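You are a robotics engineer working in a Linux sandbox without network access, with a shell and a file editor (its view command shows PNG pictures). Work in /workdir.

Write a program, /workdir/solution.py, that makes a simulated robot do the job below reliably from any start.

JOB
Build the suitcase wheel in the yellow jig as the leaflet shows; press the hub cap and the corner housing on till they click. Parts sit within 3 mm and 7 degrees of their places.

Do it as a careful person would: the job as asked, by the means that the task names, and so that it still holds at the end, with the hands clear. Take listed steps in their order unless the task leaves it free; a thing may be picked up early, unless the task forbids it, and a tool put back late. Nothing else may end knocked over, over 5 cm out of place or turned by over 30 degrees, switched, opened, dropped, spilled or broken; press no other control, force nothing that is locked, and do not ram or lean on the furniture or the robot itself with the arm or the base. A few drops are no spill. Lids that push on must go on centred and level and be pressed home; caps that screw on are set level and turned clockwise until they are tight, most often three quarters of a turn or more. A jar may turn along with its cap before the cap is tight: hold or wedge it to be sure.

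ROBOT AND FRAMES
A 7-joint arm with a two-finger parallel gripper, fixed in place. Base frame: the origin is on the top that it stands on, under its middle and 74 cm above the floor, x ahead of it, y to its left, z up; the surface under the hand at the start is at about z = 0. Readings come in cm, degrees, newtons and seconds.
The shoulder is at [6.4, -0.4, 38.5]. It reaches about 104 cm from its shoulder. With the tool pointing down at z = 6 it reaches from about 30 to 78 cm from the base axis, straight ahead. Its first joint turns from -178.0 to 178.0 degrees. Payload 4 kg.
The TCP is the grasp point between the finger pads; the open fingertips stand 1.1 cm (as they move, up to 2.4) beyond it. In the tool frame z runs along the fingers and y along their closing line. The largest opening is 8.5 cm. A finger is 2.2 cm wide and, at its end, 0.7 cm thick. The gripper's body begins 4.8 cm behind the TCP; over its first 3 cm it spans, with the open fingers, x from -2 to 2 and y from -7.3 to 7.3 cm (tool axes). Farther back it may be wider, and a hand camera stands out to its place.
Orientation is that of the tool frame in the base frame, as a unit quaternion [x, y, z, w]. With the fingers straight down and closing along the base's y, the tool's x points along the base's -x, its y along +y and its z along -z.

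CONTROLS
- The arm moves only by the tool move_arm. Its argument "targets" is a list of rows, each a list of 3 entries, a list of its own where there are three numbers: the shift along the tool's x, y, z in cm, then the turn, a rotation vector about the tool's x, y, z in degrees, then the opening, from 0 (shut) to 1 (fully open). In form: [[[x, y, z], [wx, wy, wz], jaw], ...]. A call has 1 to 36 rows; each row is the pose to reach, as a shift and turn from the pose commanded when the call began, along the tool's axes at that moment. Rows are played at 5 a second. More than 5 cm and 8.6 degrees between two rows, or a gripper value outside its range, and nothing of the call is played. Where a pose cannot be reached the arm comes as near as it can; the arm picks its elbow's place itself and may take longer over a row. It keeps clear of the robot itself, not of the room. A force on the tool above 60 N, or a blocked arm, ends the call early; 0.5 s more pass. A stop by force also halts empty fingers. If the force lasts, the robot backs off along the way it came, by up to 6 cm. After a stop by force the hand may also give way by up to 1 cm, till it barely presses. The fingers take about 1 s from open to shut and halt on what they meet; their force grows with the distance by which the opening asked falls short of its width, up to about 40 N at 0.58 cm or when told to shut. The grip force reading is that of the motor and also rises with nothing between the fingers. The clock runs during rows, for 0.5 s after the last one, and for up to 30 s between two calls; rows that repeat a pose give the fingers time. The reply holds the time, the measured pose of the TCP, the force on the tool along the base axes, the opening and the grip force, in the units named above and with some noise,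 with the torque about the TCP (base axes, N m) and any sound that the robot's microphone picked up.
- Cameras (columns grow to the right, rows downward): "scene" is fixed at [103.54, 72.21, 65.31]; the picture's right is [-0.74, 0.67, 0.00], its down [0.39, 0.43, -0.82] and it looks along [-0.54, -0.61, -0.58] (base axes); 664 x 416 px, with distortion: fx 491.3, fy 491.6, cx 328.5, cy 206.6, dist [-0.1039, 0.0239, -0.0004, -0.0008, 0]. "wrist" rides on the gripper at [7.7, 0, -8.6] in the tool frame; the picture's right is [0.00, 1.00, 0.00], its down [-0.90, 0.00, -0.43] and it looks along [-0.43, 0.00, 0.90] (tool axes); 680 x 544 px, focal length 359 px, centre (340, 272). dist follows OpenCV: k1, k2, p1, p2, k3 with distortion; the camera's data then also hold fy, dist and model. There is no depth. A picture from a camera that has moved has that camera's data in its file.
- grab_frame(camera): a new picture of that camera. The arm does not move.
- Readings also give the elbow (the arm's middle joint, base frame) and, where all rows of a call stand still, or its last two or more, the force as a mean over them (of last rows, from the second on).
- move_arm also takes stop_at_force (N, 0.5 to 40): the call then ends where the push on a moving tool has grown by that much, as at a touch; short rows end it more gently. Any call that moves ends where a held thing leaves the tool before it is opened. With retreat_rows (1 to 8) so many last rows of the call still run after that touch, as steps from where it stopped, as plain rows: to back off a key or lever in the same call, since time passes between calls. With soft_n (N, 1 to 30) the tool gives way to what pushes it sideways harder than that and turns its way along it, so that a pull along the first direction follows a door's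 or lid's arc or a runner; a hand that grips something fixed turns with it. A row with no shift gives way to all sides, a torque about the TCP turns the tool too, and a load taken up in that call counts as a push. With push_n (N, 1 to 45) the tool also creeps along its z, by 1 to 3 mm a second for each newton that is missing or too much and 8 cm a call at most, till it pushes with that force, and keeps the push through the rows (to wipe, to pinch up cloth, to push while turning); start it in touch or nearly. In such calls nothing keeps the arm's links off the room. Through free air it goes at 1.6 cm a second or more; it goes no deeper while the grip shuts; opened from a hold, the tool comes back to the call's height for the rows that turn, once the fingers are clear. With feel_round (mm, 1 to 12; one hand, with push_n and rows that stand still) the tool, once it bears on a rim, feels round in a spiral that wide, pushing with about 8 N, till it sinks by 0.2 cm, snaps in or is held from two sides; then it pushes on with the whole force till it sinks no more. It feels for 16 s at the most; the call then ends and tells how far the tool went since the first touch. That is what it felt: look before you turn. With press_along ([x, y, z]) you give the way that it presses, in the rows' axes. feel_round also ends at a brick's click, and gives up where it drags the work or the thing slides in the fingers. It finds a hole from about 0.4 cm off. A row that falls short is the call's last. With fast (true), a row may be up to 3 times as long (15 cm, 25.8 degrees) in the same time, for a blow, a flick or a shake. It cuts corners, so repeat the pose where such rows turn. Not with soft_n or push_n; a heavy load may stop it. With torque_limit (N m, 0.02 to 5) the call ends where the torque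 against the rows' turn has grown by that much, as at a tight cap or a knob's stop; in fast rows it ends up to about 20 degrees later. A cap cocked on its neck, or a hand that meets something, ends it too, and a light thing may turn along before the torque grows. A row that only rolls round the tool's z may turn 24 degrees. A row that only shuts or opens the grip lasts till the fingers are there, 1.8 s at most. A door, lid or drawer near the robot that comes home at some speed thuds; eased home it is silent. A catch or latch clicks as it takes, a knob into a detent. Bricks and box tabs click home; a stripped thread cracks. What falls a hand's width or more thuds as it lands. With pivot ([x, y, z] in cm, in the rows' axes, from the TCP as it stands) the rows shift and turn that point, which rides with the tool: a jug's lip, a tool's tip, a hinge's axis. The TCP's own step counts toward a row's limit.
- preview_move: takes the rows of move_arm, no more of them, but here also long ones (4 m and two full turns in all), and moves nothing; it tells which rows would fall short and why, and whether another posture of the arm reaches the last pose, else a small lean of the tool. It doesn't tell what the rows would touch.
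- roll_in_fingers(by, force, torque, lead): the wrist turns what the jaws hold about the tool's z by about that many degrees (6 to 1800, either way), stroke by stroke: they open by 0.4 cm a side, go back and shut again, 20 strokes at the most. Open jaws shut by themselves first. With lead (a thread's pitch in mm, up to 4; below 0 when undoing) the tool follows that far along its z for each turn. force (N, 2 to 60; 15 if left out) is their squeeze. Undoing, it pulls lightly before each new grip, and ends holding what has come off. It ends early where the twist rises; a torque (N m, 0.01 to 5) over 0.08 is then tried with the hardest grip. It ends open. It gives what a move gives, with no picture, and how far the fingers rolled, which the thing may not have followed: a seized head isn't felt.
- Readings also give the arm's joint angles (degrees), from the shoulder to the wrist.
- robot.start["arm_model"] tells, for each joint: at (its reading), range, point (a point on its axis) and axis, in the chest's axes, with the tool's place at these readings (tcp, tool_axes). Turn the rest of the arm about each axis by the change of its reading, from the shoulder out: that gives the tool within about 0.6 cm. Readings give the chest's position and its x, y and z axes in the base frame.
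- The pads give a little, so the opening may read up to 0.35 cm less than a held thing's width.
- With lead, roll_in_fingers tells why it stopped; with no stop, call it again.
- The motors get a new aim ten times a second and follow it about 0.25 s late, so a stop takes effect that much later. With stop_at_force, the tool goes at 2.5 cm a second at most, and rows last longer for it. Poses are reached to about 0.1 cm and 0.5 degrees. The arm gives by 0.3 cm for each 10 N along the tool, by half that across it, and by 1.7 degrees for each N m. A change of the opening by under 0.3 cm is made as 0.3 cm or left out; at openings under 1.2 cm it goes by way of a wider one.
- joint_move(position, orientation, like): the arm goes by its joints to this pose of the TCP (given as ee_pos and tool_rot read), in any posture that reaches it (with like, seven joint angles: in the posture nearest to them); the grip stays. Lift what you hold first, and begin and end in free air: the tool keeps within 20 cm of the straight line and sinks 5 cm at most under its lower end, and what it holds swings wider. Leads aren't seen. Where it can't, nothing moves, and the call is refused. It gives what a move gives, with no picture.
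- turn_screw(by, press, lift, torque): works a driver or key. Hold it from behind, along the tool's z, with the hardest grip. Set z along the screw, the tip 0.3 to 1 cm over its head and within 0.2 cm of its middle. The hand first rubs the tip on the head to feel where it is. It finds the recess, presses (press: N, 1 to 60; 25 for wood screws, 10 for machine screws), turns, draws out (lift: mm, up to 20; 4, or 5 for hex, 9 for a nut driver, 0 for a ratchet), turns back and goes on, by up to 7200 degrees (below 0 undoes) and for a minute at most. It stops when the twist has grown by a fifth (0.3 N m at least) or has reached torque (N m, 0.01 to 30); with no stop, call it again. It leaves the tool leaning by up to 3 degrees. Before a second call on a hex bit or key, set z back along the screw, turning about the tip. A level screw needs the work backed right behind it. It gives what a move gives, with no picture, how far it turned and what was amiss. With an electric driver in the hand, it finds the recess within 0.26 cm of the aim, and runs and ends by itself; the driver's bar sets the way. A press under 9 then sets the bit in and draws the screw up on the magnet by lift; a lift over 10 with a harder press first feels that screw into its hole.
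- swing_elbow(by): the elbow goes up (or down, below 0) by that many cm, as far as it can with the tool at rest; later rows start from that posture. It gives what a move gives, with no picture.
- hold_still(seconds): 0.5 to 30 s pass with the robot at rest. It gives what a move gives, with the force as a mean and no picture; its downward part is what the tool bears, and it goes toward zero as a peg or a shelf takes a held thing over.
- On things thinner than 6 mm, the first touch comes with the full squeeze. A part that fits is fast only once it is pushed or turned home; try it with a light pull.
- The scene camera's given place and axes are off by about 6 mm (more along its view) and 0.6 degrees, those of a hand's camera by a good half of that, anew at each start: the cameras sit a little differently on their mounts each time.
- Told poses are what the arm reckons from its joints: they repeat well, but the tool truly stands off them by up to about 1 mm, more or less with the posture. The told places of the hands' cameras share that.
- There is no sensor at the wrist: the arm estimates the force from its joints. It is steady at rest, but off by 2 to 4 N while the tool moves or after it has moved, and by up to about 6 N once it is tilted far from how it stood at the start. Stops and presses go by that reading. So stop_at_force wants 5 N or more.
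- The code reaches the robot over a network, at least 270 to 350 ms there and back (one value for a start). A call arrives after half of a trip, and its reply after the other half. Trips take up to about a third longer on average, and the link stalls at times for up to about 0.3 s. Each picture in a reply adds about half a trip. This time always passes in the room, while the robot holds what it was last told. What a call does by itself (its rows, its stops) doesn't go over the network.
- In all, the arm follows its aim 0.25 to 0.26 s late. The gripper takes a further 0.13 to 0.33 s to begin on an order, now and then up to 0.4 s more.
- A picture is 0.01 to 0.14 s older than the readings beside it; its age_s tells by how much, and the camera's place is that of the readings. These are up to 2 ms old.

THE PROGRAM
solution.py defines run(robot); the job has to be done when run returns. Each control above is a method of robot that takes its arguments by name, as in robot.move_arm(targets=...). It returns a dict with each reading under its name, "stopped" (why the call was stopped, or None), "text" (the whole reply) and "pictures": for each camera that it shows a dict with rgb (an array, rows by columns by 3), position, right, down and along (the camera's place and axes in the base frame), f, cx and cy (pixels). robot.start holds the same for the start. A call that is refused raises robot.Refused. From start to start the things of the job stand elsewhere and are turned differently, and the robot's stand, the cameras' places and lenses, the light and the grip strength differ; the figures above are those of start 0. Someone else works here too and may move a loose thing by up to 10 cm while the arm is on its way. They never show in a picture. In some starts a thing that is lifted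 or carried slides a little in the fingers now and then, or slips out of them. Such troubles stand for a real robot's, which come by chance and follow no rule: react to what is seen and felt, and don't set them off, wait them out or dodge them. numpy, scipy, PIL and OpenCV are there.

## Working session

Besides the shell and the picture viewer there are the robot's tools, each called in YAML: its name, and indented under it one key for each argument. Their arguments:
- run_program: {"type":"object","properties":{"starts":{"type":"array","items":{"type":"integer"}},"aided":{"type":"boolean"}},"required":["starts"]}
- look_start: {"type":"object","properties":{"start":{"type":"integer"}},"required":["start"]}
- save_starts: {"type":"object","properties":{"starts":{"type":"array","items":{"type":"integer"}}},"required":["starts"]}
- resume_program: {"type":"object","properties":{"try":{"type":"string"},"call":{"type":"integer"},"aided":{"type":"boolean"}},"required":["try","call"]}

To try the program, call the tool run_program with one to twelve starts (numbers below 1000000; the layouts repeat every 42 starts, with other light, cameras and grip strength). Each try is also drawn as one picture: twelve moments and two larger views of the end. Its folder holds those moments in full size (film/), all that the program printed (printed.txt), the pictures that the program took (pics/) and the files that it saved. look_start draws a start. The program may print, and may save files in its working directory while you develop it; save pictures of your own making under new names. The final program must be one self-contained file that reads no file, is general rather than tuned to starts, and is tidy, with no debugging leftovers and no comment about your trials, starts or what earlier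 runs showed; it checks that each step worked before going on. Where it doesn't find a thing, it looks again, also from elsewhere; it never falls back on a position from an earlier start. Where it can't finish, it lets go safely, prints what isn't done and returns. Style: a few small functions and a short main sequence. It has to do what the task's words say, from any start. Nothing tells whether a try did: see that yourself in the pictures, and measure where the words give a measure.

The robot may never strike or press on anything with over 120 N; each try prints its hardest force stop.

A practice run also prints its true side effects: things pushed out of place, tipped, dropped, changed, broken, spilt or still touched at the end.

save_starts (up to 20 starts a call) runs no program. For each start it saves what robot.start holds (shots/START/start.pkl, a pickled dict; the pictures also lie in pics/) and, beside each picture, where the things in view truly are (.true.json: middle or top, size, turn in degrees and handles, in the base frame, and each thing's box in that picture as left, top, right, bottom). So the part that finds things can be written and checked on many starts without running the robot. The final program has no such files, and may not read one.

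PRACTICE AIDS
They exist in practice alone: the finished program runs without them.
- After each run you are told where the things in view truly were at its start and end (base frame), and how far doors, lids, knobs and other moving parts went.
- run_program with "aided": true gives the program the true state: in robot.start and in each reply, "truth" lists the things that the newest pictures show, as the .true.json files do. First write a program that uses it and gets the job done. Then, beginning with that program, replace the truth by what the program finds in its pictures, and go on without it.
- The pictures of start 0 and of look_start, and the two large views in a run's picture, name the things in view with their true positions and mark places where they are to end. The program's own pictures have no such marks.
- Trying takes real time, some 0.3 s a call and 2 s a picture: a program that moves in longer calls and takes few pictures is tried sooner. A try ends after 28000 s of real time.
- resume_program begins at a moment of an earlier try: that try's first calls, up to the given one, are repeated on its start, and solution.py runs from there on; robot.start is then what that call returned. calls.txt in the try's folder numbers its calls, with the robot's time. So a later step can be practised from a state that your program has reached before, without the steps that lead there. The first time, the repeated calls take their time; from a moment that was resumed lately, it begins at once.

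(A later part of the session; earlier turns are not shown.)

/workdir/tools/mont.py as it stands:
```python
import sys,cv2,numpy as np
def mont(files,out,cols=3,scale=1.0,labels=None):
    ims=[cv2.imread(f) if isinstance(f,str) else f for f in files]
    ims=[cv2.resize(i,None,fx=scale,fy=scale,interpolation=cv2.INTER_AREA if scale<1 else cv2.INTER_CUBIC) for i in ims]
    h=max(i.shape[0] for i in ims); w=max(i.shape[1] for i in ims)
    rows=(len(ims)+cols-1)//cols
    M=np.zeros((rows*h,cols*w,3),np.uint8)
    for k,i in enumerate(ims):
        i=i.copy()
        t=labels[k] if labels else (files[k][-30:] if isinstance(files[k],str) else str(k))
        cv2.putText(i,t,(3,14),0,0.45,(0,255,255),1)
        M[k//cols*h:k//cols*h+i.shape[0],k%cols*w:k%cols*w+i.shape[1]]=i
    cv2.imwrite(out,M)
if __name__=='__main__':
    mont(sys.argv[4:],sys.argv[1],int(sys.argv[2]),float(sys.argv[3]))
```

```bash
cd /workdir; cat src/c_vision.py src/d_arm.py
```

```text
# ---------------------------------------------------------------- pictures


class Picture:
    """One picture without distortion, its colours given as multiples of the table's."""

    def __init__(self, data, table=None, mount=np.eye(4)):
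        self.data = data
        self.focal = np.array([data["f"], data.get("fy", data["f"])])
        self.centre = np.array([data["cx"], data["cy"]]) - 0.5
        rgb = data["rgb"]
        if "dist" in data:
            lens = np.vstack([np.c_[np.diag(self.focal), self.centre], [0, 0, 1]])
            rgb = cv2.undistort(rgb, lens, np.asarray(data["dist"], float))
        self.table = table_colour(rgb) if table is None else table
        self.tones = (rgb / self.table).astype(np.float32)
        self.told = np.eye(4)
        self.told[:3, :3] = Rotation.from_matrix(np.c_[data["right"], data["down"], data["along"]]).as_matrix()
        self.told[:3, 3] = data["position"]
        self.tool = self.told @ inv(CAMERA_IN_TOOL)
        self.camera = self.told @ mount
        self.screens = []

    def project(self, points):
        """Pixels of points given in the camera's frame."""
        return points[..., :2] / np.maximum(points[..., 2:], 0.1) * self.focal + self.centre

    def pixels(self, points):
        return self.project(apply(inv(self.camera), points))

    def shows(self, pixels, margin=3):
        return ((pixels > margin) & (pixels < np.array(self.tones.shape[1::-1]) - 1 - margin)).all(-1)

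    def onto(self, pixels, height):
        """Where the rays through these pixels meet a level plane."""
        rays = np.c_[(pixels - self.centre) / self.focal, np.ones(len(pixels))] @ self.camera[:3, :3].T
        eye = self.camera[:3, 3]
        return (eye + rays * ((height - eye[2]) / np.minimum(rays[:, 2:], -0.05)))[:, :2]

    def cover(self, things, margin):
        """A mask of the pixels that these (shapes, place) pairs take up."""
        mask = np.zeros(self.tones.shape[:2], np.uint8)
        for shapes, place in things:
            for shape in shapes:
                points = apply(inv(self.camera) @ place, shape.skeleton)
                if (points[:, 2] > 0.5).any():
                    pixels = np.clip(self.project(points[points[:, 2] > 0.5]), -9000, 9000)
                    cv2.fillConvexPoly(mask, cv2.convexHull(pixels.astype(np.int32)), 1)
        return cv2.dilate(mask, np.ones((2 * margin + 1,) * 2, np.uint8)) > 0

    @cached_property
    def slopes(self):
        """The products of the colour gradients, from which the contrast across any direction follows."""
        smooth = cv2.GaussianBlur(self.tones, (0, 0), 0.8)
        du, dv = (cv2.Sobel(smooth, -1, *order, scale=1 / 8) for order in ((1, 0), (0, 1)))
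        return np.dstack([(du * du).sum(2), (du * dv).sum(2), (dv * dv).sum(2)])

    @cached_property
    def colours(self):
        red, green, blue = cv2.GaussianBlur(self.tones, (0, 0), 0.8).transpose(2, 0, 1)
        return {"yellow": (blue < 0.58 * red) & (green > 0.7 * red) & (red > 0.4),
                "red": (green < 0.7 * red) & (blue > 0.8 * green) & (red > 0.3),
                "blue": blue - red > 0.05 + 0.16 * red,
                "black": (np.maximum(red, blue) < 0.55) & (blue - red < 0.1) & (red - blue < 0.06),
                "grey": (green > 0.88 * red) & (blue > 0.85 * red) & (blue < 1.45 * red) & (red > 0.25),
                "steel": self.slopes[..., 0] + self.slopes[..., 2] > 0.025 ** 2}


def table_colour(rgb):
    """The table is the large, pale, warm surface."""
    pixels = rgb[::4, ::4].reshape(-1, 3).astype(float)
    pale = pixels[(pixels.min(1) > 0.62 * pixels.max(1)) & (pixels.sum(1) > 0.75 * np.percentile(pixels.sum(1), 90))]
    return np.median(pale if len(pale) else pixels, 0) + 1e-3


def sample(image, pixels, how=cv2.INTER_LINEAR):
    pixels = pixels.astype(np.float32)
    return cv2.remap(image, pixels[..., 0], pixels[..., 1], how, borderMode=cv2.BORDER_REPLICATE)


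def patches(picture, colour, within=True):
    """The outline of each connected patch of a colour."""
    mask = (picture.colours[colour] & within).astype(np.uint8)
    mask = cv2.morphologyEx(mask, cv2.MORPH_CLOSE, np.ones((3, 3), np.uint8))
    outlines, _ = cv2.findContours(mask, cv2.RETR_LIST, cv2.CHAIN_APPROX_NONE)
    return [outline[:, 0] for outline in outlines if cv2.contourArea(outline, oriented=True) < -12]


def footprint(picture, outline, height):
    """Centre, length, breadth and direction of a patch that lies at this height."""
    centre, (length, breadth), angle = cv2.minAreaRect(picture.onto(outline, height).astype(np.float32))
    return np.array(centre), max(length, breadth), min(length, breadth), angle + 90 * (length < breadth)


# ---------------------------------------------------------------- fitting shapes to the edges in pictures


def visible_edges(picture, shapes, view, spacing=3):
    """Edge points of shapes that stand at view in the camera's frame, with their pixels and normals in the picture."""
    eye = inv(view)[:3, 3]
    step = spacing * norm(eye) / picture.focal[0]
    points, tangents = map(np.vstack, zip(*(shape.edges(eye, step) for shape in shapes)))
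    seen = apply(view, points)
    pixels = picture.project(seen)
    keep = picture.shows(pixels) & (seen[:, 2] > 1) & ~hidden(shapes, points, eye)
    for others, place in picture.screens:
        if others is not shapes or not np.allclose(inv(picture.camera) @ place, view, atol=1.2):
            back = inv(place) @ picture.camera
            keep[keep] = ~hidden(others, apply(back, seen[keep]), back[:3, 3])
    along = picture.project(apply(view, points + 1e-3 * tangents))[keep] - pixels[keep]
    return points[keep], pixels[keep], along[:, ::-1] * (-1, 1) / (norm(along, axis=1)[:, None] + 1e-12)


def nearest_edges(picture, pixels, normals, reach):
    """How far along its normal each pixel has an edge, and how far that edge can be trusted."""
    if not len(pixels):
        return np.zeros(0), np.zeros(0)
    steps = np.arange(-reach - 3, reach + 3.01, 0.5)
    lines = pixels[:, None] + steps[:, None] * normals[:, None]
    sideways = normals[:, None, ::-1] * (-1, 1)
    profiles = sum(sample(picture.tones, lines + k * sideways, cv2.INTER_CUBIC) for k in (-1, 0, 1)) / 3
    contrast = 2 * norm(gaussian_filter1d(profiles, 1.4, axis=1, order=1), axis=2)
    before, here, after, steps = contrast[:, :-2], contrast[:, 1:-1], contrast[:, 2:], steps[1:-1]
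    merit = (here > before) * (here >= after) * (abs(steps) <= reach) * np.sqrt(here) * np.exp(-(steps / reach) ** 2)
    peak = np.arange(len(pixels)), merit.argmax(1)
    between = (after - before)[peak] / np.maximum((2 * here - before - after)[peak], 1e-9) / 4
    offsets = steps[peak[1]] + np.clip(between, -0.3, 0.3)
    trust = (merit[peak] > 0) * np.clip((here[peak] - 0.015) / 0.045, 0, 1) / (1 + (offsets / (0.3 * reach)) ** 2)
    return offsets, trust


def fit(sightings, spread, reaches=(4, 3, 2, 2)):
    """Solve for unknowns of the given spread; each sighting is (picture, shapes, unknowns -> pose in the camera).

    Returns the unknowns and the share of the edges that the pictures bear out."""
    spread = np.asarray(spread, float)
    scaled = np.zeros(len(spread))
    for reach in reaches:
        stiffness, pull, trusts = np.eye(len(spread)), -scaled, [np.zeros(5)]
        for picture, shapes, view in sightings:
            points, pixels, normals = visible_edges(picture, shapes, view(scaled * spread))
            offsets, trust = nearest_edges(picture, pixels, normals, reach)
            nudged = [picture.project(apply(view((scaled + 1e-3 * unit) * spread), points)) for unit in np.eye(len(spread))]
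            rates = ((np.array(nudged) - pixels) * normals).sum(2) / 1e-3
            stiffness, pull = stiffness + (rates * trust) @ rates.T, pull + rates @ (trust * offsets)
            trusts.append(trust)
        scaled = scaled + np.linalg.solve(stiffness, pull)
    return scaled * spread, np.concatenate(trusts).mean()


def refine(picture, shapes, guess, spread, pivot=np.eye(4), reaches=(3, 2, 2, 2)):
    """The pose near guess that fits best, and how well; spread counts in the frame pivot of the shapes."""
    start, back = guess @ pivot, inv(pivot)
    change, match = fit([(picture, shapes, lambda x: inv(picture.camera) @ start @ pose(*x) @ back)], spread, reaches)
    return start @ pose(*change) @ back, match


def best(fits):
    """Of these (pose, match) pairs, the one that matches best."""
    return max(fits, key=lambda pair: pair[1], default=(None, 0))


def search(picture, shapes, guesses, radius):
    """The best of these poses, each shifted across the line of sight by up to radius."""
    top = -1, guesses[0]
    for guess in guesses:
        view = inv(picture.camera) @ guess
        _, pixels, normals = visible_edges(picture, shapes, view, spacing=5)
        if len(pixels) < 8:
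            continue
        per_pixel = view[2, 3] / picture.focal[0]
        span = np.arange(-radius / per_pixel, radius / per_pixel + 0.1, 1.5)
        shifts = np.dstack(np.meshgrid(span, span)).reshape(-1, 2)
        uu, uv, vv = sample(picture.slopes, pixels + shifts[:, None], cv2.INTER_NEAREST).transpose(2, 0, 1)
        nu, nv = normals.T
        across, along = uu * nu * nu + 2 * uv * nu * nv + vv * nv * nv, uu + vv
        scores = (np.tanh(np.sqrt(abs(across)) / 0.08) * (across / (along + 1e-4)) ** 2).sum(1) / (len(pixels) + 8)
        if scores.max() > top[0]:
            top = scores.max(), picture.camera @ pose(*shifts[scores.argmax()] * per_pixel) @ view
    return top[1]


def at_height(picture, place, height):
    """The pose moved along the line of sight to this height."""
    moved = place.copy()
    moved[:3, 3] = *picture.onto(picture.pixels(place[None, :3, 3]), height)[0], height
    return moved


# ---------------------------------------------------------------- the arm

SHOULDER, UPPER_ARM, FOREARM, HAND = np.array([6.0, 0, 38.5]), 42.1, 31.4, 31.0
FLIP = pose(rx=180)


class Trouble(Exception):
    """A step did not work."""


def heading(point):
    return np.degrees(np.arctan2(point[1], point[0] - SHOULDER[0]))


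def raised(place, by):
    return pose(z=by) @ place


def polar(tool):
    """Radius, heading, height, lean (two angles) and twist; at no twist the camera is on the far side of the hand."""
    turn = heading(tool[:3, 3])
    local = pose(rz=-turn) @ pose(-SHOULDER[0]) @ tool @ FLIP
    lean = np.array([-local[1, 2], local[0, 2]]) * lean_of(local) / (norm(local[:2, 2]) + 1e-12)
    return np.r_[local[0, 3], turn, local[2, 3], lean, yaw_of(pose(0, 0, 0, *-lean) @ local)]


def from_polar(radius, turn, height, lean_x, lean_y, twist):
    return pose(SHOULDER[0], rz=turn) @ pose(radius, 0, height, lean_x, lean_y) @ pose(rz=twist) @ FLIP


def arc(start, end, step=4.0):
    """Poses from one set of polar coordinates to another, round the robot's base."""
    change = abs(end - start)
    length = norm([change[0], change[2], np.radians(change[1]) * max(start[0], end[0])])
    count = int(max(length / step, (change[1] + change[5] + norm(change[3:5])) / 7)) + 1
    return [from_polar(*between) for between in np.linspace(start, end, count + 1)[1:]]


def line(start, end, step):
    change = coordinates(inv(start) @ end)
    count = int(max(norm(change[:3]) / step, norm(change[3:]) / 7)) + 1
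    return [start @ pose(*change * k / count) for k in range(1, count + 1)]


def reachable(tool):
    """Whether the arm takes this pose with its elbow up and some room at every joint."""
    wrist = tool[:3, 3] - HAND * tool[:3, 2] - SHOULDER
    span = norm(wrist)
    if not 26.5 < span < 71.3 or abs(polar(tool)[5]) > 140:
        return False
    slope = np.arcsin(wrist[2] / span) - np.arccos((FOREARM ** 2 + span ** 2 - UPPER_ARM ** 2) / (2 * FOREARM * span))
    forearm = np.r_[np.cos(slope) * wrist[:2] / norm(wrist[:2]), np.sin(slope)]
    return forearm @ tool[:3, 2] > np.cos(np.radians(110))


def camera_pose(target, distance, twist=0.0, slant=0.0):
    """The tool pose from which the camera looks at target, slanting back toward the hand's side by slant."""
    tool = pose(*target, rz=heading(target) + twist) @ FLIP @ pose(ry=25.48 - slant)
    return tool @ pose(*-apply(CAMERA_IN_TOOL, (0, 0, distance)))


class Arm:
    """The robot, with the pose that it was last told (aim) and the one that it has reached (tool)."""

    def __init__(self, robot):
        self.robot, self.jaw, self.mount, self.table = robot, 1.0, np.eye(4), None
        self.holding, self.clicked = None, False
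        self.bias = Picture(robot.start["pictures"]["wrist"]).tool[:3, 3] - robot.start["ee_pos"]
        self.read(robot.start)
        self.aim = self.tool

    def read(self, reply):
        self.reply, self.gap, self.force = reply, reply["finger_gap"], np.array(reply["contact_force"])
        self.tool = pose(*reply["ee_pos"] + self.bias, *Rotation.from_quat(reply["tool_rot"]).as_rotvec(degrees=True))
        self.clicked |= "snap" in reply["text"] or "click" in reply["text"]

    def follow(self, path, **options):
        """Go through these poses; False if something stopped the arm."""
        for first in range(0, len(path), 34):
            rows = [coordinates(inv(self.aim) @ place) for place in path[first:first + 34]]
            targets = [[row[:3].tolist(), row[3:].tolist(), self.jaw] for row in rows]
            self.read(self.robot.move_arm(targets=targets, **options))
            reset = self.reply["stopped"] or "commanded pose is now" in self.reply["text"]
            self.aim = self.tool if reset else path[first + len(rows) - 1]
            if self.holding and self.gap < self.holding.width - 0.45:
                self.holding = None
                raise Trouble("it slipped out of the fingers")
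            if self.reply["stopped"]:
                return False
        if norm((self.tool - self.aim)[:3, 3]) < 0.25:
            self.aim = pose(*0.3 * (self.tool - self.aim)[:3, 3]) @ self.aim
        return True

    def move(self, target, step=3.0, **options):
        return self.follow(line(self.aim, target, step) + [target], **options)

    def open(self, gap):
        self.jaw, self.holding = float(np.clip(gap / FULL_GAP, 0, 1)), None
        self.follow([self.aim] * 2)

    def push(self, goal, way, to_click):
        """Creep along way to goal, or till it clicks, and make up for how the arm yields to the load."""
        unloaded, left, home = self.force, (goal - self.tool)[:3, 3] @ way, 0
        for _ in range(40):
            load = self.force - unloaded
            sideways = 0.015 * (load - way * (load @ way))
            on_line = pose(*way * (0.3 - left) + sideways) @ goal
            if not self.follow([on_line @ inv(self.tool) @ self.aim]):
                break
            left = (goal - self.tool)[:3, 3] @ way
            home += self.clicked if to_click else left < 0.2
            if home == 3 - to_click or left < -0.6 or (unloaded - self.force) @ way > 41:
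                break
        self.move(pose(*way * -left) @ goal, step=0.6)

    def unwind(self):
        """Lift the hand and turn the camera to its far side, where the last joint has room both ways."""
        self.move(raised(self.aim, max(0.0, 35 - self.aim[2, 3])))
        start, last_joint = polar(self.aim), self.reply["joint angles"][6]
        start[5] = last_joint + wrap(start[5] - last_joint)
        self.follow(arc(start, start * (1, 1, 1, 0, 0, 0)))

    def look(self):
        data = self.robot.grab_frame(camera="wrist")["pictures"]["wrist"]
        picture = Picture(data, self.table, self.mount)
        picture.screens = [(fingers(self.gap), picture.tool)]
        self.tool = picture.tool
        return picture
```

```bash
cd /workdir; cat src/e_find.py src/f_plan.py
```

```text
# ---------------------------------------------------------------- finding the things


def find_mount(picture, gap):
    """How the camera truly sits on the hand, told by the finger pads in its picture, and how well they match."""
    guesses = [picture.told @ pose(z=depth) @ inv(CAMERA_IN_TOOL) for depth in np.arange(-1.3, 1.4, 0.2)]
    hand, match = best(refine(picture, pads(gap), search(picture, pads(gap), [guess], 0.9), [0.3] * 3 + [0.4] * 3)
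                       for guess in guesses)
    return inv(hand @ CAMERA_IN_TOOL) @ picture.told, match


def jig_guesses(picture):
    """Both ways that the jig may lie in the patch of yellow that is most like its plate."""
    prints = [footprint(picture, outline, PLATE_TOP) for outline in patches(picture, "yellow")]
    prints = [(abs(length - 20) + abs(breadth - 11.5), centre, angle) for centre, length, breadth, angle in prints]
    misfit, centre, angle = min(prints, key=lambda entry: entry[0], default=(99, None, None))
    return [pose(*centre, rz=angle + turn) @ pose(-3.75) for turn in (0, 180)] if misfit < 7 else []


def find_jig(picture):
    return best(refine(picture, JIG, search(picture, JIG, [guess], 1.5), (1, 1, 1, 0.5, 0.5, 3), reaches=(9, 6, 4, 3, 2))
                for guess in jig_guesses(picture))


def find_leaflet(picture, jig):
    """The place of the leaflet's face, found by the colours of its print among the places behind the jig."""
    tones = cv2.GaussianBlur(picture.tones, (0, 0), 1.5)
    points = np.array([(u, 0, v) for spots in LEAFLET_PRINT.values() for u, v in spots])
    colours = np.array([colour for colour, spots in LEAFLET_PRINT.items() for _ in spots])
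    shifts = np.dstack(np.meshgrid(np.arange(-20, 24, 0.5), np.arange(10, 32, 0.5), 0)).reshape(-1, 3) @ jig[:3, :3].T
    fits = []
    for turn in range(-20, 21, 2):
        face = jig @ pose(rz=turn) @ pose(rx=-LEAFLET_LEAN)
        pixels = picture.pixels(apply(face, points) + shifts[:, None])
        likeness = np.maximum(1 - 2 * norm(sample(tones, pixels) - colours, axis=2), 0)
        matches = np.where(picture.shows(pixels), likeness, 0.3).mean(1)
        fits.append((pose(*shifts[matches.argmax()]) @ face, matches.max()))
    return best(fits)


def centred(picture, points, place, outline):
    """The pose shifted along the table so that these points of a part come to lie where the outline is."""
    for _ in range(2):
        boxes = picture.pixels(apply(place, points)), outline
        have, want = picture.onto(np.array([(box.min(0) + box.max(0)) / 2 for box in boxes]), place[2, 3])
        place = pose(*want - have) @ place
    return place


def share(mask, picture, place, points):
    """How many of these points of a thing fall on the mask."""
    pixels = picture.pixels(apply(place, points))
    return (picture.shows(pixels) * sample(mask.astype(np.uint8), pixels[None], cv2.INTER_NEAREST)).mean()


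def marked(picture, part, place):
    """How much of the part's mark has the right colour."""
    colour, radius, height = part.mark
    return share(picture.colours[colour], picture, place, np.c_[radius * circle(16), [height] * 16])


def sight(picture, part, level, free):
    """The places in the free part of the picture where this part lies, each with how well it matches."""
    colour, least, greatest = part.patch
    points, found = skeleton(part.shapes), []
    for outline in patches(picture, colour, free):
        centre, length, _, _ = footprint(picture, outline, level + part.rest + part.mark[2])
        if not least < length < greatest or not 12 < norm(centre - SHOULDER[:2]) < 100:
            continue
        guesses = [centred(picture, points, pose(*centre, level + part.rest, rz=turn), outline)
                   for turn in range(0, 360, 10 if part.grip else 360)]
        place = at_height(picture, search(picture, part.shapes, guesses, max(0.7, length / 4)), level + part.rest)
        place, match = refine(picture, part.shapes, place, (0.3, 0.3, 0.2, 0, 0, 5 * bool(part.grip)), reaches=(4, 3, 2, 2))
        explained = picture.cover([(part.shapes, place)], 5)[outline[:, 1], outline[:, 0]].mean()
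        found.append((place, match * explained * marked(picture, part, place) * share(free, picture, place, points) ** 2))
    return [pair for pair in found if pair[1] > 0.33]


class Bench:
    """What is known of the things on the table."""

    def __init__(self, jig, leaflet):
        self.jig, self.leaflet, self.board = jig, leaflet, []
        self.loose = {part: [] for part in (HOUSING, RED_WHEEL, CAP, LOWER_BEARING, FORK, GREY_WHEEL, PIN)}
        self.mounted = []

    def fixed(self):
        stack = [(part.shapes, self.jig @ pose(*part.seat)) for part in self.mounted]
        return [(JIG, self.jig), (LEAFLET, self.leaflet), (ROBOT_BASE, np.eye(4)), *stack]

    def obstacles(self, but=None):
        """Points all over the things on the table, without the one that lies at but."""
        loose = [(part.shapes, place) for part, found in self.loose.items() for place, _ in found
                 if but is None or norm((place - but)[:2, 3]) > 1]
        return np.vstack([apply(place, skeleton(shapes)) for shapes, place in self.fixed() + self.board + loose])

    def places(self, part):
        return next(found for kind, found in self.loose.items() if kind.shapes is part.shapes)

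    def forget(self, part, place):
        self.places(part)[:] = [pair for pair in self.places(part) if norm((pair[0] - place)[:2, 3]) > 1]

    def notice(self, picture):
        """Bring the places of the loose parts up to date with a picture."""
        free = ~picture.cover(self.fixed() + picture.screens, 4)
        for part, known in self.loose.items():
            if sum(done.shapes is part.shapes for done in self.mounted) == sum(step.shapes is part.shapes for step in STEPS):
                continue
            seen = sight(picture, part, self.jig[2, 3], free)
            unseen = [(place, match) for place, match in known if share(free, picture, place, skeleton(part.shapes)) < 0.99
                      and all(norm((place - other)[:2, 3]) > 1.5 for other, _ in seen)]
            known[:] = sorted(seen + unseen, key=lambda pair: -pair[1])
            if part is FORK and seen:
                self.board = [(BOARD, raised(known[0][0], -FORK.rest))]
            free &= ~picture.cover([(part.shapes, place) for place, _ in seen] + self.board * (part is FORK), 4)


# ---------------------------------------------------------------- planning


def clearance(tool, gap, obstacles):
    """How near the hand comes to any of these points."""
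    points = apply(inv(tool), obstacles[norm(obstacles - tool[:3, 3], axis=1) < 36])
    near = points[norm(points, axis=1) < 14]
    gaps = [shape.distance(near) for shape in fingers(gap)] + [shape.distance(points) for shape in WRIST]
    return np.concatenate(gaps + [[9]]).min()


def roomiest(options, gap, obstacles, room):
    """Of these (cost, tool pose, choice) options, the cheapest choice that the hand can come down to with room to spare."""
    top = np.inf, None
    for cost, tool, choice in sorted(options, key=lambda option: option[0]):
        if cost < top[0] and reachable(tool) and reachable(raised(tool, 11)):
            least = min(clearance(raised(tool, lift), gap, obstacles) for lift in (0, 1.5, 3.5, 6, 9))
            cost += 10 * max(0, room - least) + 20 * max(0, 0.2 - least)
            if least > -0.1 and cost < top[0]:
                top = cost, choice
    if top[1] is None:
        raise Trouble("the hand has no room to get there")
    return top[1]


def grip_pose(part, turn, tilt):
    """The tool in the part's frame, with the lowest corner of the pads at the foot of the part's band."""
    x, y, direction = part.grip or (0, 0, 0)
    low, high = part.band
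    slope = np.tan(np.radians(abs(tilt))) + 1e-6
    corner = max(0.3, min(1.1 * np.hypot(1, slope) - (high - low) * slope, 0.4 * (high - low) / slope))
    side = 1 if tilt >= 0 else -1
    return (pose(x, y, low, rz=direction + turn) @ pose(-side * corner) @ FLIP @ pose(ry=tilt)
            @ pose(side * 1.1, 0, -fingertip(part.width)))


def opening(part):
    return max(part.width + 1.6, 2.6)


def plan_grip(bench, part, place):
    """The tool pose in the part's frame from which to take it."""
    options = []
    for turn in range(0, 360, 180 if part.grip else 10):
        for tilt in (0, 5, 10, 15, 20, 25, 30, 35, 40, 45, -5, -10, -15, -20, -25):
            grip = grip_pose(part, turn, tilt)
            cost = abs(tilt) / 5 + (polar(place @ grip)[5] / 50) ** 2
            options.append((cost, place @ grip, grip))
    return roomiest(options, opening(part), bench.obstacles(but=place), 1.0)


def shortfall(part):
    """The lower bearing sinks into its wheel, where the fingers cannot follow it."""
    return WHEEL_TOP + 0.15 - part.seat[2] if part is LOWER_BEARING else 0


def plan_seat(bench, part, held):
    """The part's pose in the jig; a round part is turned so that the fingers fit in beside it."""
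    options = []
    for turn in [0] if part.grip else range(0, 360, 5):
        seat = pose(*part.seat, rz=turn)
        across = abs(wrap(2 * yaw_of(seat @ inv(held)))) / 2
        tool = bench.jig @ raised(seat, shortfall(part)) @ inv(held)
        options.append((across / 10 + (polar(tool)[5] / 70) ** 2, tool, seat))
    points = np.vstack([apply(place, skeleton(shapes)) for shapes, place in bench.fixed()])
    local = apply(inv(bench.jig), points)
    beside = (norm(local[:, :2], axis=1) > 1.2) & (local[:, 2] > part.seat[2] + part.band[0] + shortfall(part) + 0.1)
    return roomiest(options, part.width + 0.6, points[beside], 0.3)


def travel(arm, bench, target):
    """Go up, across and down to a pose, high enough to pass over everything."""
    obstacles = np.vstack([apply(bench.leaflet, skeleton(LEAFLET)), skeleton(ROBOT_BASE)])
    for height in (14.5, 20, 26, 33):
        up, over = (raised(place, max(0.0, height - place[2, 3])) for place in (arm.aim, target))
        across = arc(polar(up), polar(over))
        if min(clearance(place, arm.gap, obstacles) for place in across[:-1] or across) > 1.5:
            break
    if not arm.follow(line(arm.aim, up, 3) + across + line(over, target, 3) + [target]):
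        raise Trouble(f"the arm was stopped on its way ({arm.reply['stopped']})")
```

```bash
cd /workdir; cat src/g_work.py src/z_main.py; cat build.sh tools/dev_tail.py tools/load.py
```

```text
# ---------------------------------------------------------------- looking round


def look_at(arm, target, distance, slant):
    arm.follow(arc(polar(arm.aim), polar(camera_pose(target, distance, 0, slant))))
    return arm.look()


def scene_picture(arm):
    return Picture(arm.robot.grab_frame(camera="scene")["pictures"]["scene"])


def find_bench(arm):
    """Find the jig and the leaflet, and on the way learn how the camera sits on the hand."""
    scenes = [Picture(arm.robot.start["pictures"]["scene"]), scene_picture(arm)]
    spots = [apply(guess, (3.75, 0, 0)) for scene in scenes for guess in jig_guesses(scene)[:1]]
    spots += [apply(pose(SHOULDER[0], rz=turn), (50, 0, 0)) for turn in (15, 45, -15, -45, 75, -75)]
    mounts = [find_mount(Picture(arm.robot.start["pictures"]["wrist"]), arm.robot.start["finger_gap"])]
    for spot in spots:
        picture = look_at(arm, spot, 46, 8)
        arm.table, picture.screens = picture.table, []
        mounts.append(find_mount(Picture(picture.data), arm.gap))
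        arm.mount = best(mounts)[0]
        picture.camera = picture.told @ arm.mount
        jig, match = find_jig(picture)
        if match > 0.5:
            leaflet, _ = best(find_leaflet(view, jig) for view in [*scenes, picture])
            return Bench(jig, leaflet)
    raise Trouble("the jig was not found")


def locate(arm, bench, part):
    """Where the part lies; the table is looked over until it turns up."""
    views = [(turn, radius, slant) for turn in (0, 20, -20) for radius, slant in ((40, 8), (64, 0), (19, 24))]
    for turn, radius, slant in views:
        if bench.places(part):
            break
        spot = apply(pose(SHOULDER[0], rz=heading(bench.jig[:3, 3]) + turn), (radius, 0, 0))
        travel(arm, bench, camera_pose(spot, 46, 0, slant))
        bench.notice(arm.look())
    if not bench.places(part):
        raise Trouble("it was not found")
    return bench.places(part)[0][0]


# ---------------------------------------------------------------- taking a part


def measure(picture, part, place, slack):
    """The true pose of a part that stands upright near place."""
    guess = search(picture, part.shapes, [place], slack)
    return refine(picture, part.shapes, guess, (0.3, 0.3, 0.3, 0.4, 0.4, 3 * bool(part.grip)), reaches=(4, 3, 2, 2, 2))


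def track(arm, picture, part, held):
    """The part's pose in the hand, measured anew; it may have slid along the pads."""
    picture.screens = [(pads(arm.gap), picture.tool)]
    pivot = inv(held) @ pose(z=fingertip(arm.gap) - 0.3)
    fits = []
    for slide in (0, 0.25, 0.5, 0.8, 1.2, -0.25, -0.5):
        guess = picture.tool @ pose(z=slide) @ held
        place, match = refine(picture, part.shapes, guess, (0.1, 0.02, 0.1, 0.3, 1.5, 0.3), pivot, reaches=(4, 3, 2, 2, 2))
        fits.append((inv(picture.tool) @ place, match - 0.03 * bool(slide)))
    return best(fits)


def confirm(bench, picture, part, place, slack):
    """The part's exact place, if it still lies where it was seen."""
    exact, match = measure(picture, part, place, slack)
    if match < 0.4 or marked(picture, part, exact) < 0.5:
        bench.forget(part, place)
        raise Trouble("it is no longer where it was seen")
    return exact


def approach(arm, bench, part):
    """Bring the open fingers round the part; returns the part's place and the tool's pose in its frame."""
    place = locate(arm, bench, part)
    grip = plan_grip(bench, part, place)
    arm.open(opening(part))
    travel(arm, bench, raised(place @ grip, 11 - (place @ grip)[2, 3]))
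    picture = arm.look()
    bench.notice(picture)
    place = confirm(bench, picture, part, place, 1)
    grip = plan_grip(bench, part, place)
    above = raised(place @ grip, 11 - (place @ grip)[2, 3])
    if not arm.follow(line(arm.aim, above, 3) + line(above, raised(place @ grip, 0.6), 0.5), stop_at_force=8):
        bench.forget(part, place)
        raise Trouble("the hand met something on its way down")
    return confirm(bench, arm.look(), part, place, 0.4), grip


def take(arm, bench, part):
    """Pick the part up and return its pose in the hand. For the flat parts the fingertips feel for the table."""
    place, grip = approach(arm, bench, part)
    feel = part.band[0] == 0
    start, end = raised(place @ grip, 0.45), raised(place @ grip, -0.7 * feel)
    if not arm.follow([start] * 2 + line(start, end, 0.12), stop_at_force=6):
        _log("TOUCH", part.name, "tilt %.0f" % lean_of(grip @ FLIP), (arm.tool - place @ grip)[:3, 3], arm.force)
        arm.move(raised(place @ grip, (arm.tool - place @ grip)[2, 3] + 0.1))
    arm.open(0)
    bench.forget(part, place)
    if abs(arm.gap - part.width + 0.1) > 0.3:
        raise Trouble("the fingers missed it")
    arm.holding = part
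    held, _ = track(arm, arm.look(), part, inv(raised(grip, (arm.tool - place @ grip)[2, 3])))
    arm.move(raised(arm.aim, 2), step=0.5)
    return held


# ---------------------------------------------------------------- mounting a part


def sight_jig(bench, picture, carried):
    picture.screens = picture.screens + carried + bench.fixed()[3:]
    jig, match = refine(picture, JIG, bench.jig, (0.2, 0.2, 0.2, 0.3, 0.3, 0.3), reaches=(7, 5, 3, 2, 2))
    if match > 0.4:
        bench.jig = jig


def short_of(bench, part, seat, distance):
    """The part's pose at this distance from its seat, on the side from which it is put on."""
    return bench.jig @ pose(*np.multiply(part.side, distance)) @ seat


def offset_of(bench, part, place):
    return (inv(bench.jig) @ place)[:3, 3] - part.seat


def line_up(arm, bench, part, held, seat):
    """Bring the held part in front of its seat, looking at both; returns its pose in the hand."""
    for _ in range(5):
        picture = arm.look()
        held, _ = track(arm, picture, part, held)
        picture.screens = [(fingers(arm.gap), picture.tool)]
        sight_jig(bench, picture, [(part.shapes, picture.tool @ held)])
        target = short_of(bench, part, seat, part.stroke + 0.7) @ inv(held)
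        error = coordinates(inv(arm.tool) @ target)
        if norm(error[:3]) < 0.3 and norm(error[3:]) < 1.5:
            break
        arm.move(target, step=1.5)
    return held


def thread(arm, bench, part, held, seat):
    """Feed the part on as far as it goes lightly; where it butts against the tip, try again a little aside."""
    across = np.eye(3)[np.equal(part.side, 0)]
    for aside in (0, 0), (0, 0), (0.13, 0), (-0.13, 0), (0, 0.13), (0, -0.13), (0.25, 0), (-0.25, 0):
        held = line_up(arm, bench, part, held, seat)
        start, end = (short_of(bench, part, pose(*aside @ across) @ seat, distance) @ inv(held)
                      for distance in (part.stroke + 0.5, shortfall(part) - 0.5))
        arm.follow([start] * 2 + line(start, end, 0.2), stop_at_force=7)
        _log("ENDED AT", part.name, offset_of(bench, part, arm.tool @ held), "stroke", part.stroke, "aside", aside)
        if part is PIN or offset_of(bench, part, arm.tool @ held) @ part.side < part.stroke - 0.2:
            return held
        arm.move(short_of(bench, part, seat, part.stroke + 0.7) @ inv(held))
    raise Trouble("it does not go on")


def mount(arm, bench, part, held):
    """Put the held part on, push it on if it sits tight, and let go."""
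    seat = plan_seat(bench, part, held)
    before = short_of(bench, part, seat, part.stroke + 1.5)
    travel(arm, bench, raised(before, max(0.0, 7.5 + part.rest * (part is FORK) - before[2, 3])) @ inv(held))
    arm.clicked = False
    held = thread(arm, bench, part, held, seat)
    left = offset_of(bench, part, arm.tool @ held) @ part.side - shortfall(part)
    if part.clicks or part is not PIN and left > 0.2:
        arm.push(short_of(bench, part, seat, shortfall(part)) @ inv(held), -bench.jig[:3, :3] @ part.side, part.clicks)
        _log("PUSHED TO", offset_of(bench, part, arm.tool @ held), arm.clicked)
    arm.open(part.width + 0.9)
    arm.move(raised(arm.aim, 7), step=1.5)


def press(arm, bench, part):
    """Press the part home with the fingertips, which pass on both sides of the pin."""
    gap = 0 if part.clicks else 0.95
    top = part.shapes[0].high if part is FORK else skeleton(part.shapes)[:, 2].max()
    tips = np.add(part.seat, (4.1, 0, -0.8) if part is HOUSING else (0, 0, top))
    goal = bench.jig @ pose(*tips, rz=180 * (abs(polar(bench.jig @ FLIP)[5]) > 90)) @ FLIP @ pose(z=-fingertip(gap))
    way = -bench.jig[:3, :3] @ part.side
    start = pose(*way * -(part.stroke + 0.8)) @ goal
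    travel(arm, bench, raised(start, max(0.0, 11 - start[2, 3])))
    arm.open(gap)
    arm.follow(line(arm.aim, start, 1) + line(start, pose(*way * 0.3) @ goal, 0.25), stop_at_force=7)
    _log("PRESS from", (arm.tool - goal)[:3, 3])
    arm.push(goal, way, part.clicks)
    _log("PRESSED to", (arm.tool - goal)[:3, 3], arm.clicked)
    arm.move(pose(*way * -0.7) @ arm.aim)
    arm.move(raised(arm.aim, 7), step=1.5)


def seated(arm, bench, part):
    """Whether the part is seen to sit in its place, and was heard to click if it should."""
    picture, seat = arm.look(), pose(*part.seat)
    sight_jig(bench, picture, [(part.shapes, bench.jig @ seat)])
    picture.screens = [(fingers(arm.gap), picture.tool)]
    place, match = measure(picture, part, bench.jig @ seat, 0.3)
    _log("RESTS AT", offset_of(bench, part, place), round(match, 2), "lean %.1f" % lean_of(inv(bench.jig) @ place))
    if part is CAP:
        return arm.clicked and marked(picture, part, bench.jig @ seat) > 0.8
    return match > 0.4 and norm(offset_of(bench, part, place)) < 0.27 and (arm.clicked or not part.clicks)


def install(arm, bench, part):
    """Fetch one part and mount it, starting over when it is moved, missed or lost on the way."""
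    for _ in range(6):
        try:
            mount(arm, bench, part, take(arm, bench, part))
            break
        except Trouble as trouble:
            print(f"{part.name}: {trouble}")
            _log("TROUBLE", trouble)
            if arm.holding:
                raise
            arm.open(max(arm.gap, opening(part)))
            arm.move(raised(arm.aim, max(0.0, 14 - arm.aim[2, 3])))
    else:
        raise Trouble("it could not be fetched")
    if shortfall(part) or not seated(arm, bench, part):
        if part is not PIN:
            press(arm, bench, part)
        if not seated(arm, bench, part):
            raise Trouble("it does not sit in its place")
    bench.mounted.append(part)


def run(robot):
    arm = Arm(robot)
    arm.unwind()
    bench = find_bench(arm)
    for part in STEPS:
        install(arm, bench, part)
#!/bin/bash
cd /workdir; cat src/[a-z]_*.py > solution.py
if [ -n "$1" ]; then cat tools/dev_tail.py >> solution.py; fi
if [ -n "$2" ]; then cat "$2" >> solution.py; fi


# ======================= development harness (not part of the final program)
import pickle as _pickle, traceback as _tb
np.set_printoptions(precision=2, suppress=True, linewidth=200)
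_LOG = []
_STATE = dict(n=0, pic=0, truth=None, live=True, ov=[])


def _log(*a):
    _LOG.append(" ".join(str(x) for x in a))


def _pack(reply):
    r = dict(reply)
    if r.get("pictures"):
        r["pictures"] = {c: {**p, "rgb": cv2.imencode(".png", p["rgb"], [cv2.IMWRITE_PNG_COMPRESSION, 1])[1]} for c, p in r["pictures"].items()}
    return r


class _Recorder:
    def __init__(self, robot):
        self._robot, self.start, self.Refused = robot, robot.start, robot.Refused
        self.calls = [("start", {}, _pack(robot.start))]

    def __getattr__(self, name):
        def call(**kw):
            try:
                r = getattr(self._robot, name)(**kw)
            except self.Refused as e:
                _log("REFUSED", name, e); self.calls.append((name, kw, str(e))); raise
            _STATE["n"] += 1
            if _STATE["live"]:
                self.calls.append((name, kw, _pack(r)))
            if name == "grab_frame":
                _STATE["pic"] += 1; _STATE["truth"] = r.get("truth")
                _log(f"#{_STATE['n']} picture {_STATE['pic']} {kw['camera']}")
                if r.get("truth") and _STATE.get("jig") is not None:
                    near = [t for t in r["truth"] if "centre" in t and norm(np.array(t["centre"][:2]) - _STATE["jig"][:2, 3]) < 9]
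                    if near: _log("   truth", "; ".join(f"{t['name'].split()[-1]} {t['centre']} t{t.get('tilt')} {t.get('foot_top_z')}" for t in near))
            elif "ee_pos" in r:
                extra = [l for l in r["text"].split("\n") if l.split(":")[0] not in ("clock", "ee_pos", "tool_rot", "contact_force", "mean force", "torque", "finger_gap", "gripper_force", "joint angles", "elbow", "joints allow a turn about the tool's z of", "chest position", "chest axes")]
                opts = {k: v for k, v in kw.items() if k != "targets"}
                _log(f"#{_STATE['n']} {name[:4]} n={len(kw.get('targets', []))} t={r['clock']} p={r['ee_pos']} F={r['contact_force']} gap={r['finger_gap']} el={r['elbow'][2]:.0f} q7={r['joint angles'][6]:.0f}", opts or "", " | ".join(extra).replace("the force on the tool changed by as much as was asked; the commanded pose now lies on the row's line, as far along as the tool got", "touch")[:300])
            return r
        return call


def overlay(picture,things,zoom=None,size=600,base=None):
    """things: list of (shapes, place). zoom: None or (centre pixel, half size)"""
    img=np.clip(picture.tones*np.array([190,185,170]),0,255).astype(np.uint8)[...,::-1].copy()
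    pts=[]
    for shapes,place in things:
        _,px,_=visible_edges(picture,shapes,inv(picture.camera)@place,spacing=3)
        pts.append(px)
    if zoom is None: c=np.array([340,272]); h=340; 
    elif zoom=='auto':
        a=pts[0] if len(pts[0]) else np.array([[340.,272]])
        c=(a.min(0)+a.max(0))/2; h=max(25,(a.max(0)-a.min(0)).max()*0.75)
    else: c,h=np.array(zoom[0]),zoom[1]
    k=size/(2*h)
    M=np.array([[k,0,size/2-k*c[0]],[0,k,size/2-k*c[1]]])
    out=cv2.warpAffine(img,M,(size,size),flags=cv2.INTER_CUBIC)
    cols=[(0,255,0),(255,0,255),(255,255,0),(0,128,255)]
    for i,px in enumerate(pts):
        for p in px@M[:,:2].T+M[:,2]:
            cv2.circle(out,(int(p[0]*16),int(p[1]*16)),12,cols[i%4],-1,cv2.LINE_AA,4)
    return out


def _wrap(name, after):
    inner = globals()[name]

    def outer(*a, **k):
        r = inner(*a, **k)
        after(r, *a, **k)
        return r
    globals()[name] = outer


def _tile(picture, things, text, zoom="auto"):
    img = overlay(picture, things, zoom, 320)
    cv2.putText(img, f"{_STATE['pic']} {text}", (3, 14), 0, 0.45, (0, 255, 255), 1)
    _STATE["ov"].append(img)


def _m(r, picture, part, place, slack):
    _log("   measure", part.name, r[0][:3, 3], "d", r[0][:3, 3] - place[:3, 3], "tilt", r[0][:2, 2] * 57.3, "m %.2f" % r[1])
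    _tile(picture, [(part.shapes, r[0])], "meas %.2f" % r[1])


def _t(r, arm, picture, part, held):
    _log("   track", part.name, r[0][:3, 3], "d", coordinates(r[0] @ inv(held))[3:], r[0][:3, 3] - held[:3, 3], "m %.2f" % r[1])
    _tile(picture, [(part.shapes, picture.tool @ r[0])], "track %.2f" % r[1])


def _j(r, bench, picture, carried):
    _STATE["jig"] = bench.jig
    _log("   jig", bench.jig[:3, 3], "yaw %.2f" % yaw_of(bench.jig), bench.jig[:2, 2] * 57.3, "m %.2f" % refine(picture, JIG, bench.jig, [1e-3] * 6, reaches=(2,))[1])
    _tile(picture, [(JIG, bench.jig)], "jig", ((340, 300), 230))


def _g(r, bench, part, place):
    _log("   grip", part.name, "at", place[:3, 3], "polar", polar(place @ r))


_wrap("measure", _m); _wrap("track", _t); _wrap("sight_jig", _j); _wrap("plan_grip", _g)
_wrap("plan_seat", lambda r, bench, part, held: _log("   seat", "tool yaw in jig %.0f" % yaw_of(r @ inv(held)), polar(bench.jig @ r @ inv(held))))
_follow = Arm.follow


def _f(self, path, **options):
    try:
        r = _follow(self, path, **options)
    except Trouble:
        _LOG[-1] += " err=lost"; raise
    e = coordinates(inv(path[-1]) @ self.tool)
    _LOG[-1] += f" err={((self.tool - path[-1])[:3, 3] * 100).round().astype(int).tolist()} {norm(e[3:]):.1f}"
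    return r


Arm.follow = _f
_notice = Bench.notice


def _n(self, picture):
    _notice(self, picture)
    _log("   notice", "; ".join(f"{k.name.split()[-1]}{p[:2, 3].round(1)}{m:.2f}" for k, v in self.loose.items() for p, m in v))


Bench.notice = _n
_run = run


def run(robot):
    rec = _Recorder(robot)
    try:
        _run(rec)
    except Exception:
        _log(_tb.format_exc()); print(_tb.format_exc()[-300:])
    finally:
        if _STATE["live"]:
            open("log.txt", "w").write("\n".join(_LOG) + "\n")
            _pickle.dump(rec.calls, open("calls.pkl", "wb"))
            ov = _STATE["ov"]
            for k in range(0, len(ov), 20):
                page = (ov[k:k + 20] + [np.zeros_like(ov[0])] * 20)[:min(20, (len(ov) - k + 4) // 5 * 5)]
                cv2.imwrite(f"ov{k // 20}.jpg", np.vstack([np.hstack(page[i:i + 5]) for i in range(0, len(page), 5)]))
import glob,pickle,json,time,sys
sys.path.insert(0,'/workdir/tools')
for _f in sorted(glob.glob('/workdir/src/[a-z]_*.py')): exec(compile(open(_f).read(),_f,'exec'))
from mont import mont
np.set_printoptions(precision=2,suppress=True,linewidth=200)
exec(open('/workdir/tools/draw.py').read())
def load_calls(folder):
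    calls=pickle.load(open(folder+'/calls.pkl','rb'))
    for _,_,r in calls:
        if isinstance(r,dict) and r.get('pictures'):
            for p in r['pictures'].values(): p['rgb']=cv2.imdecode(p['rgb'],1)
    return calls
```

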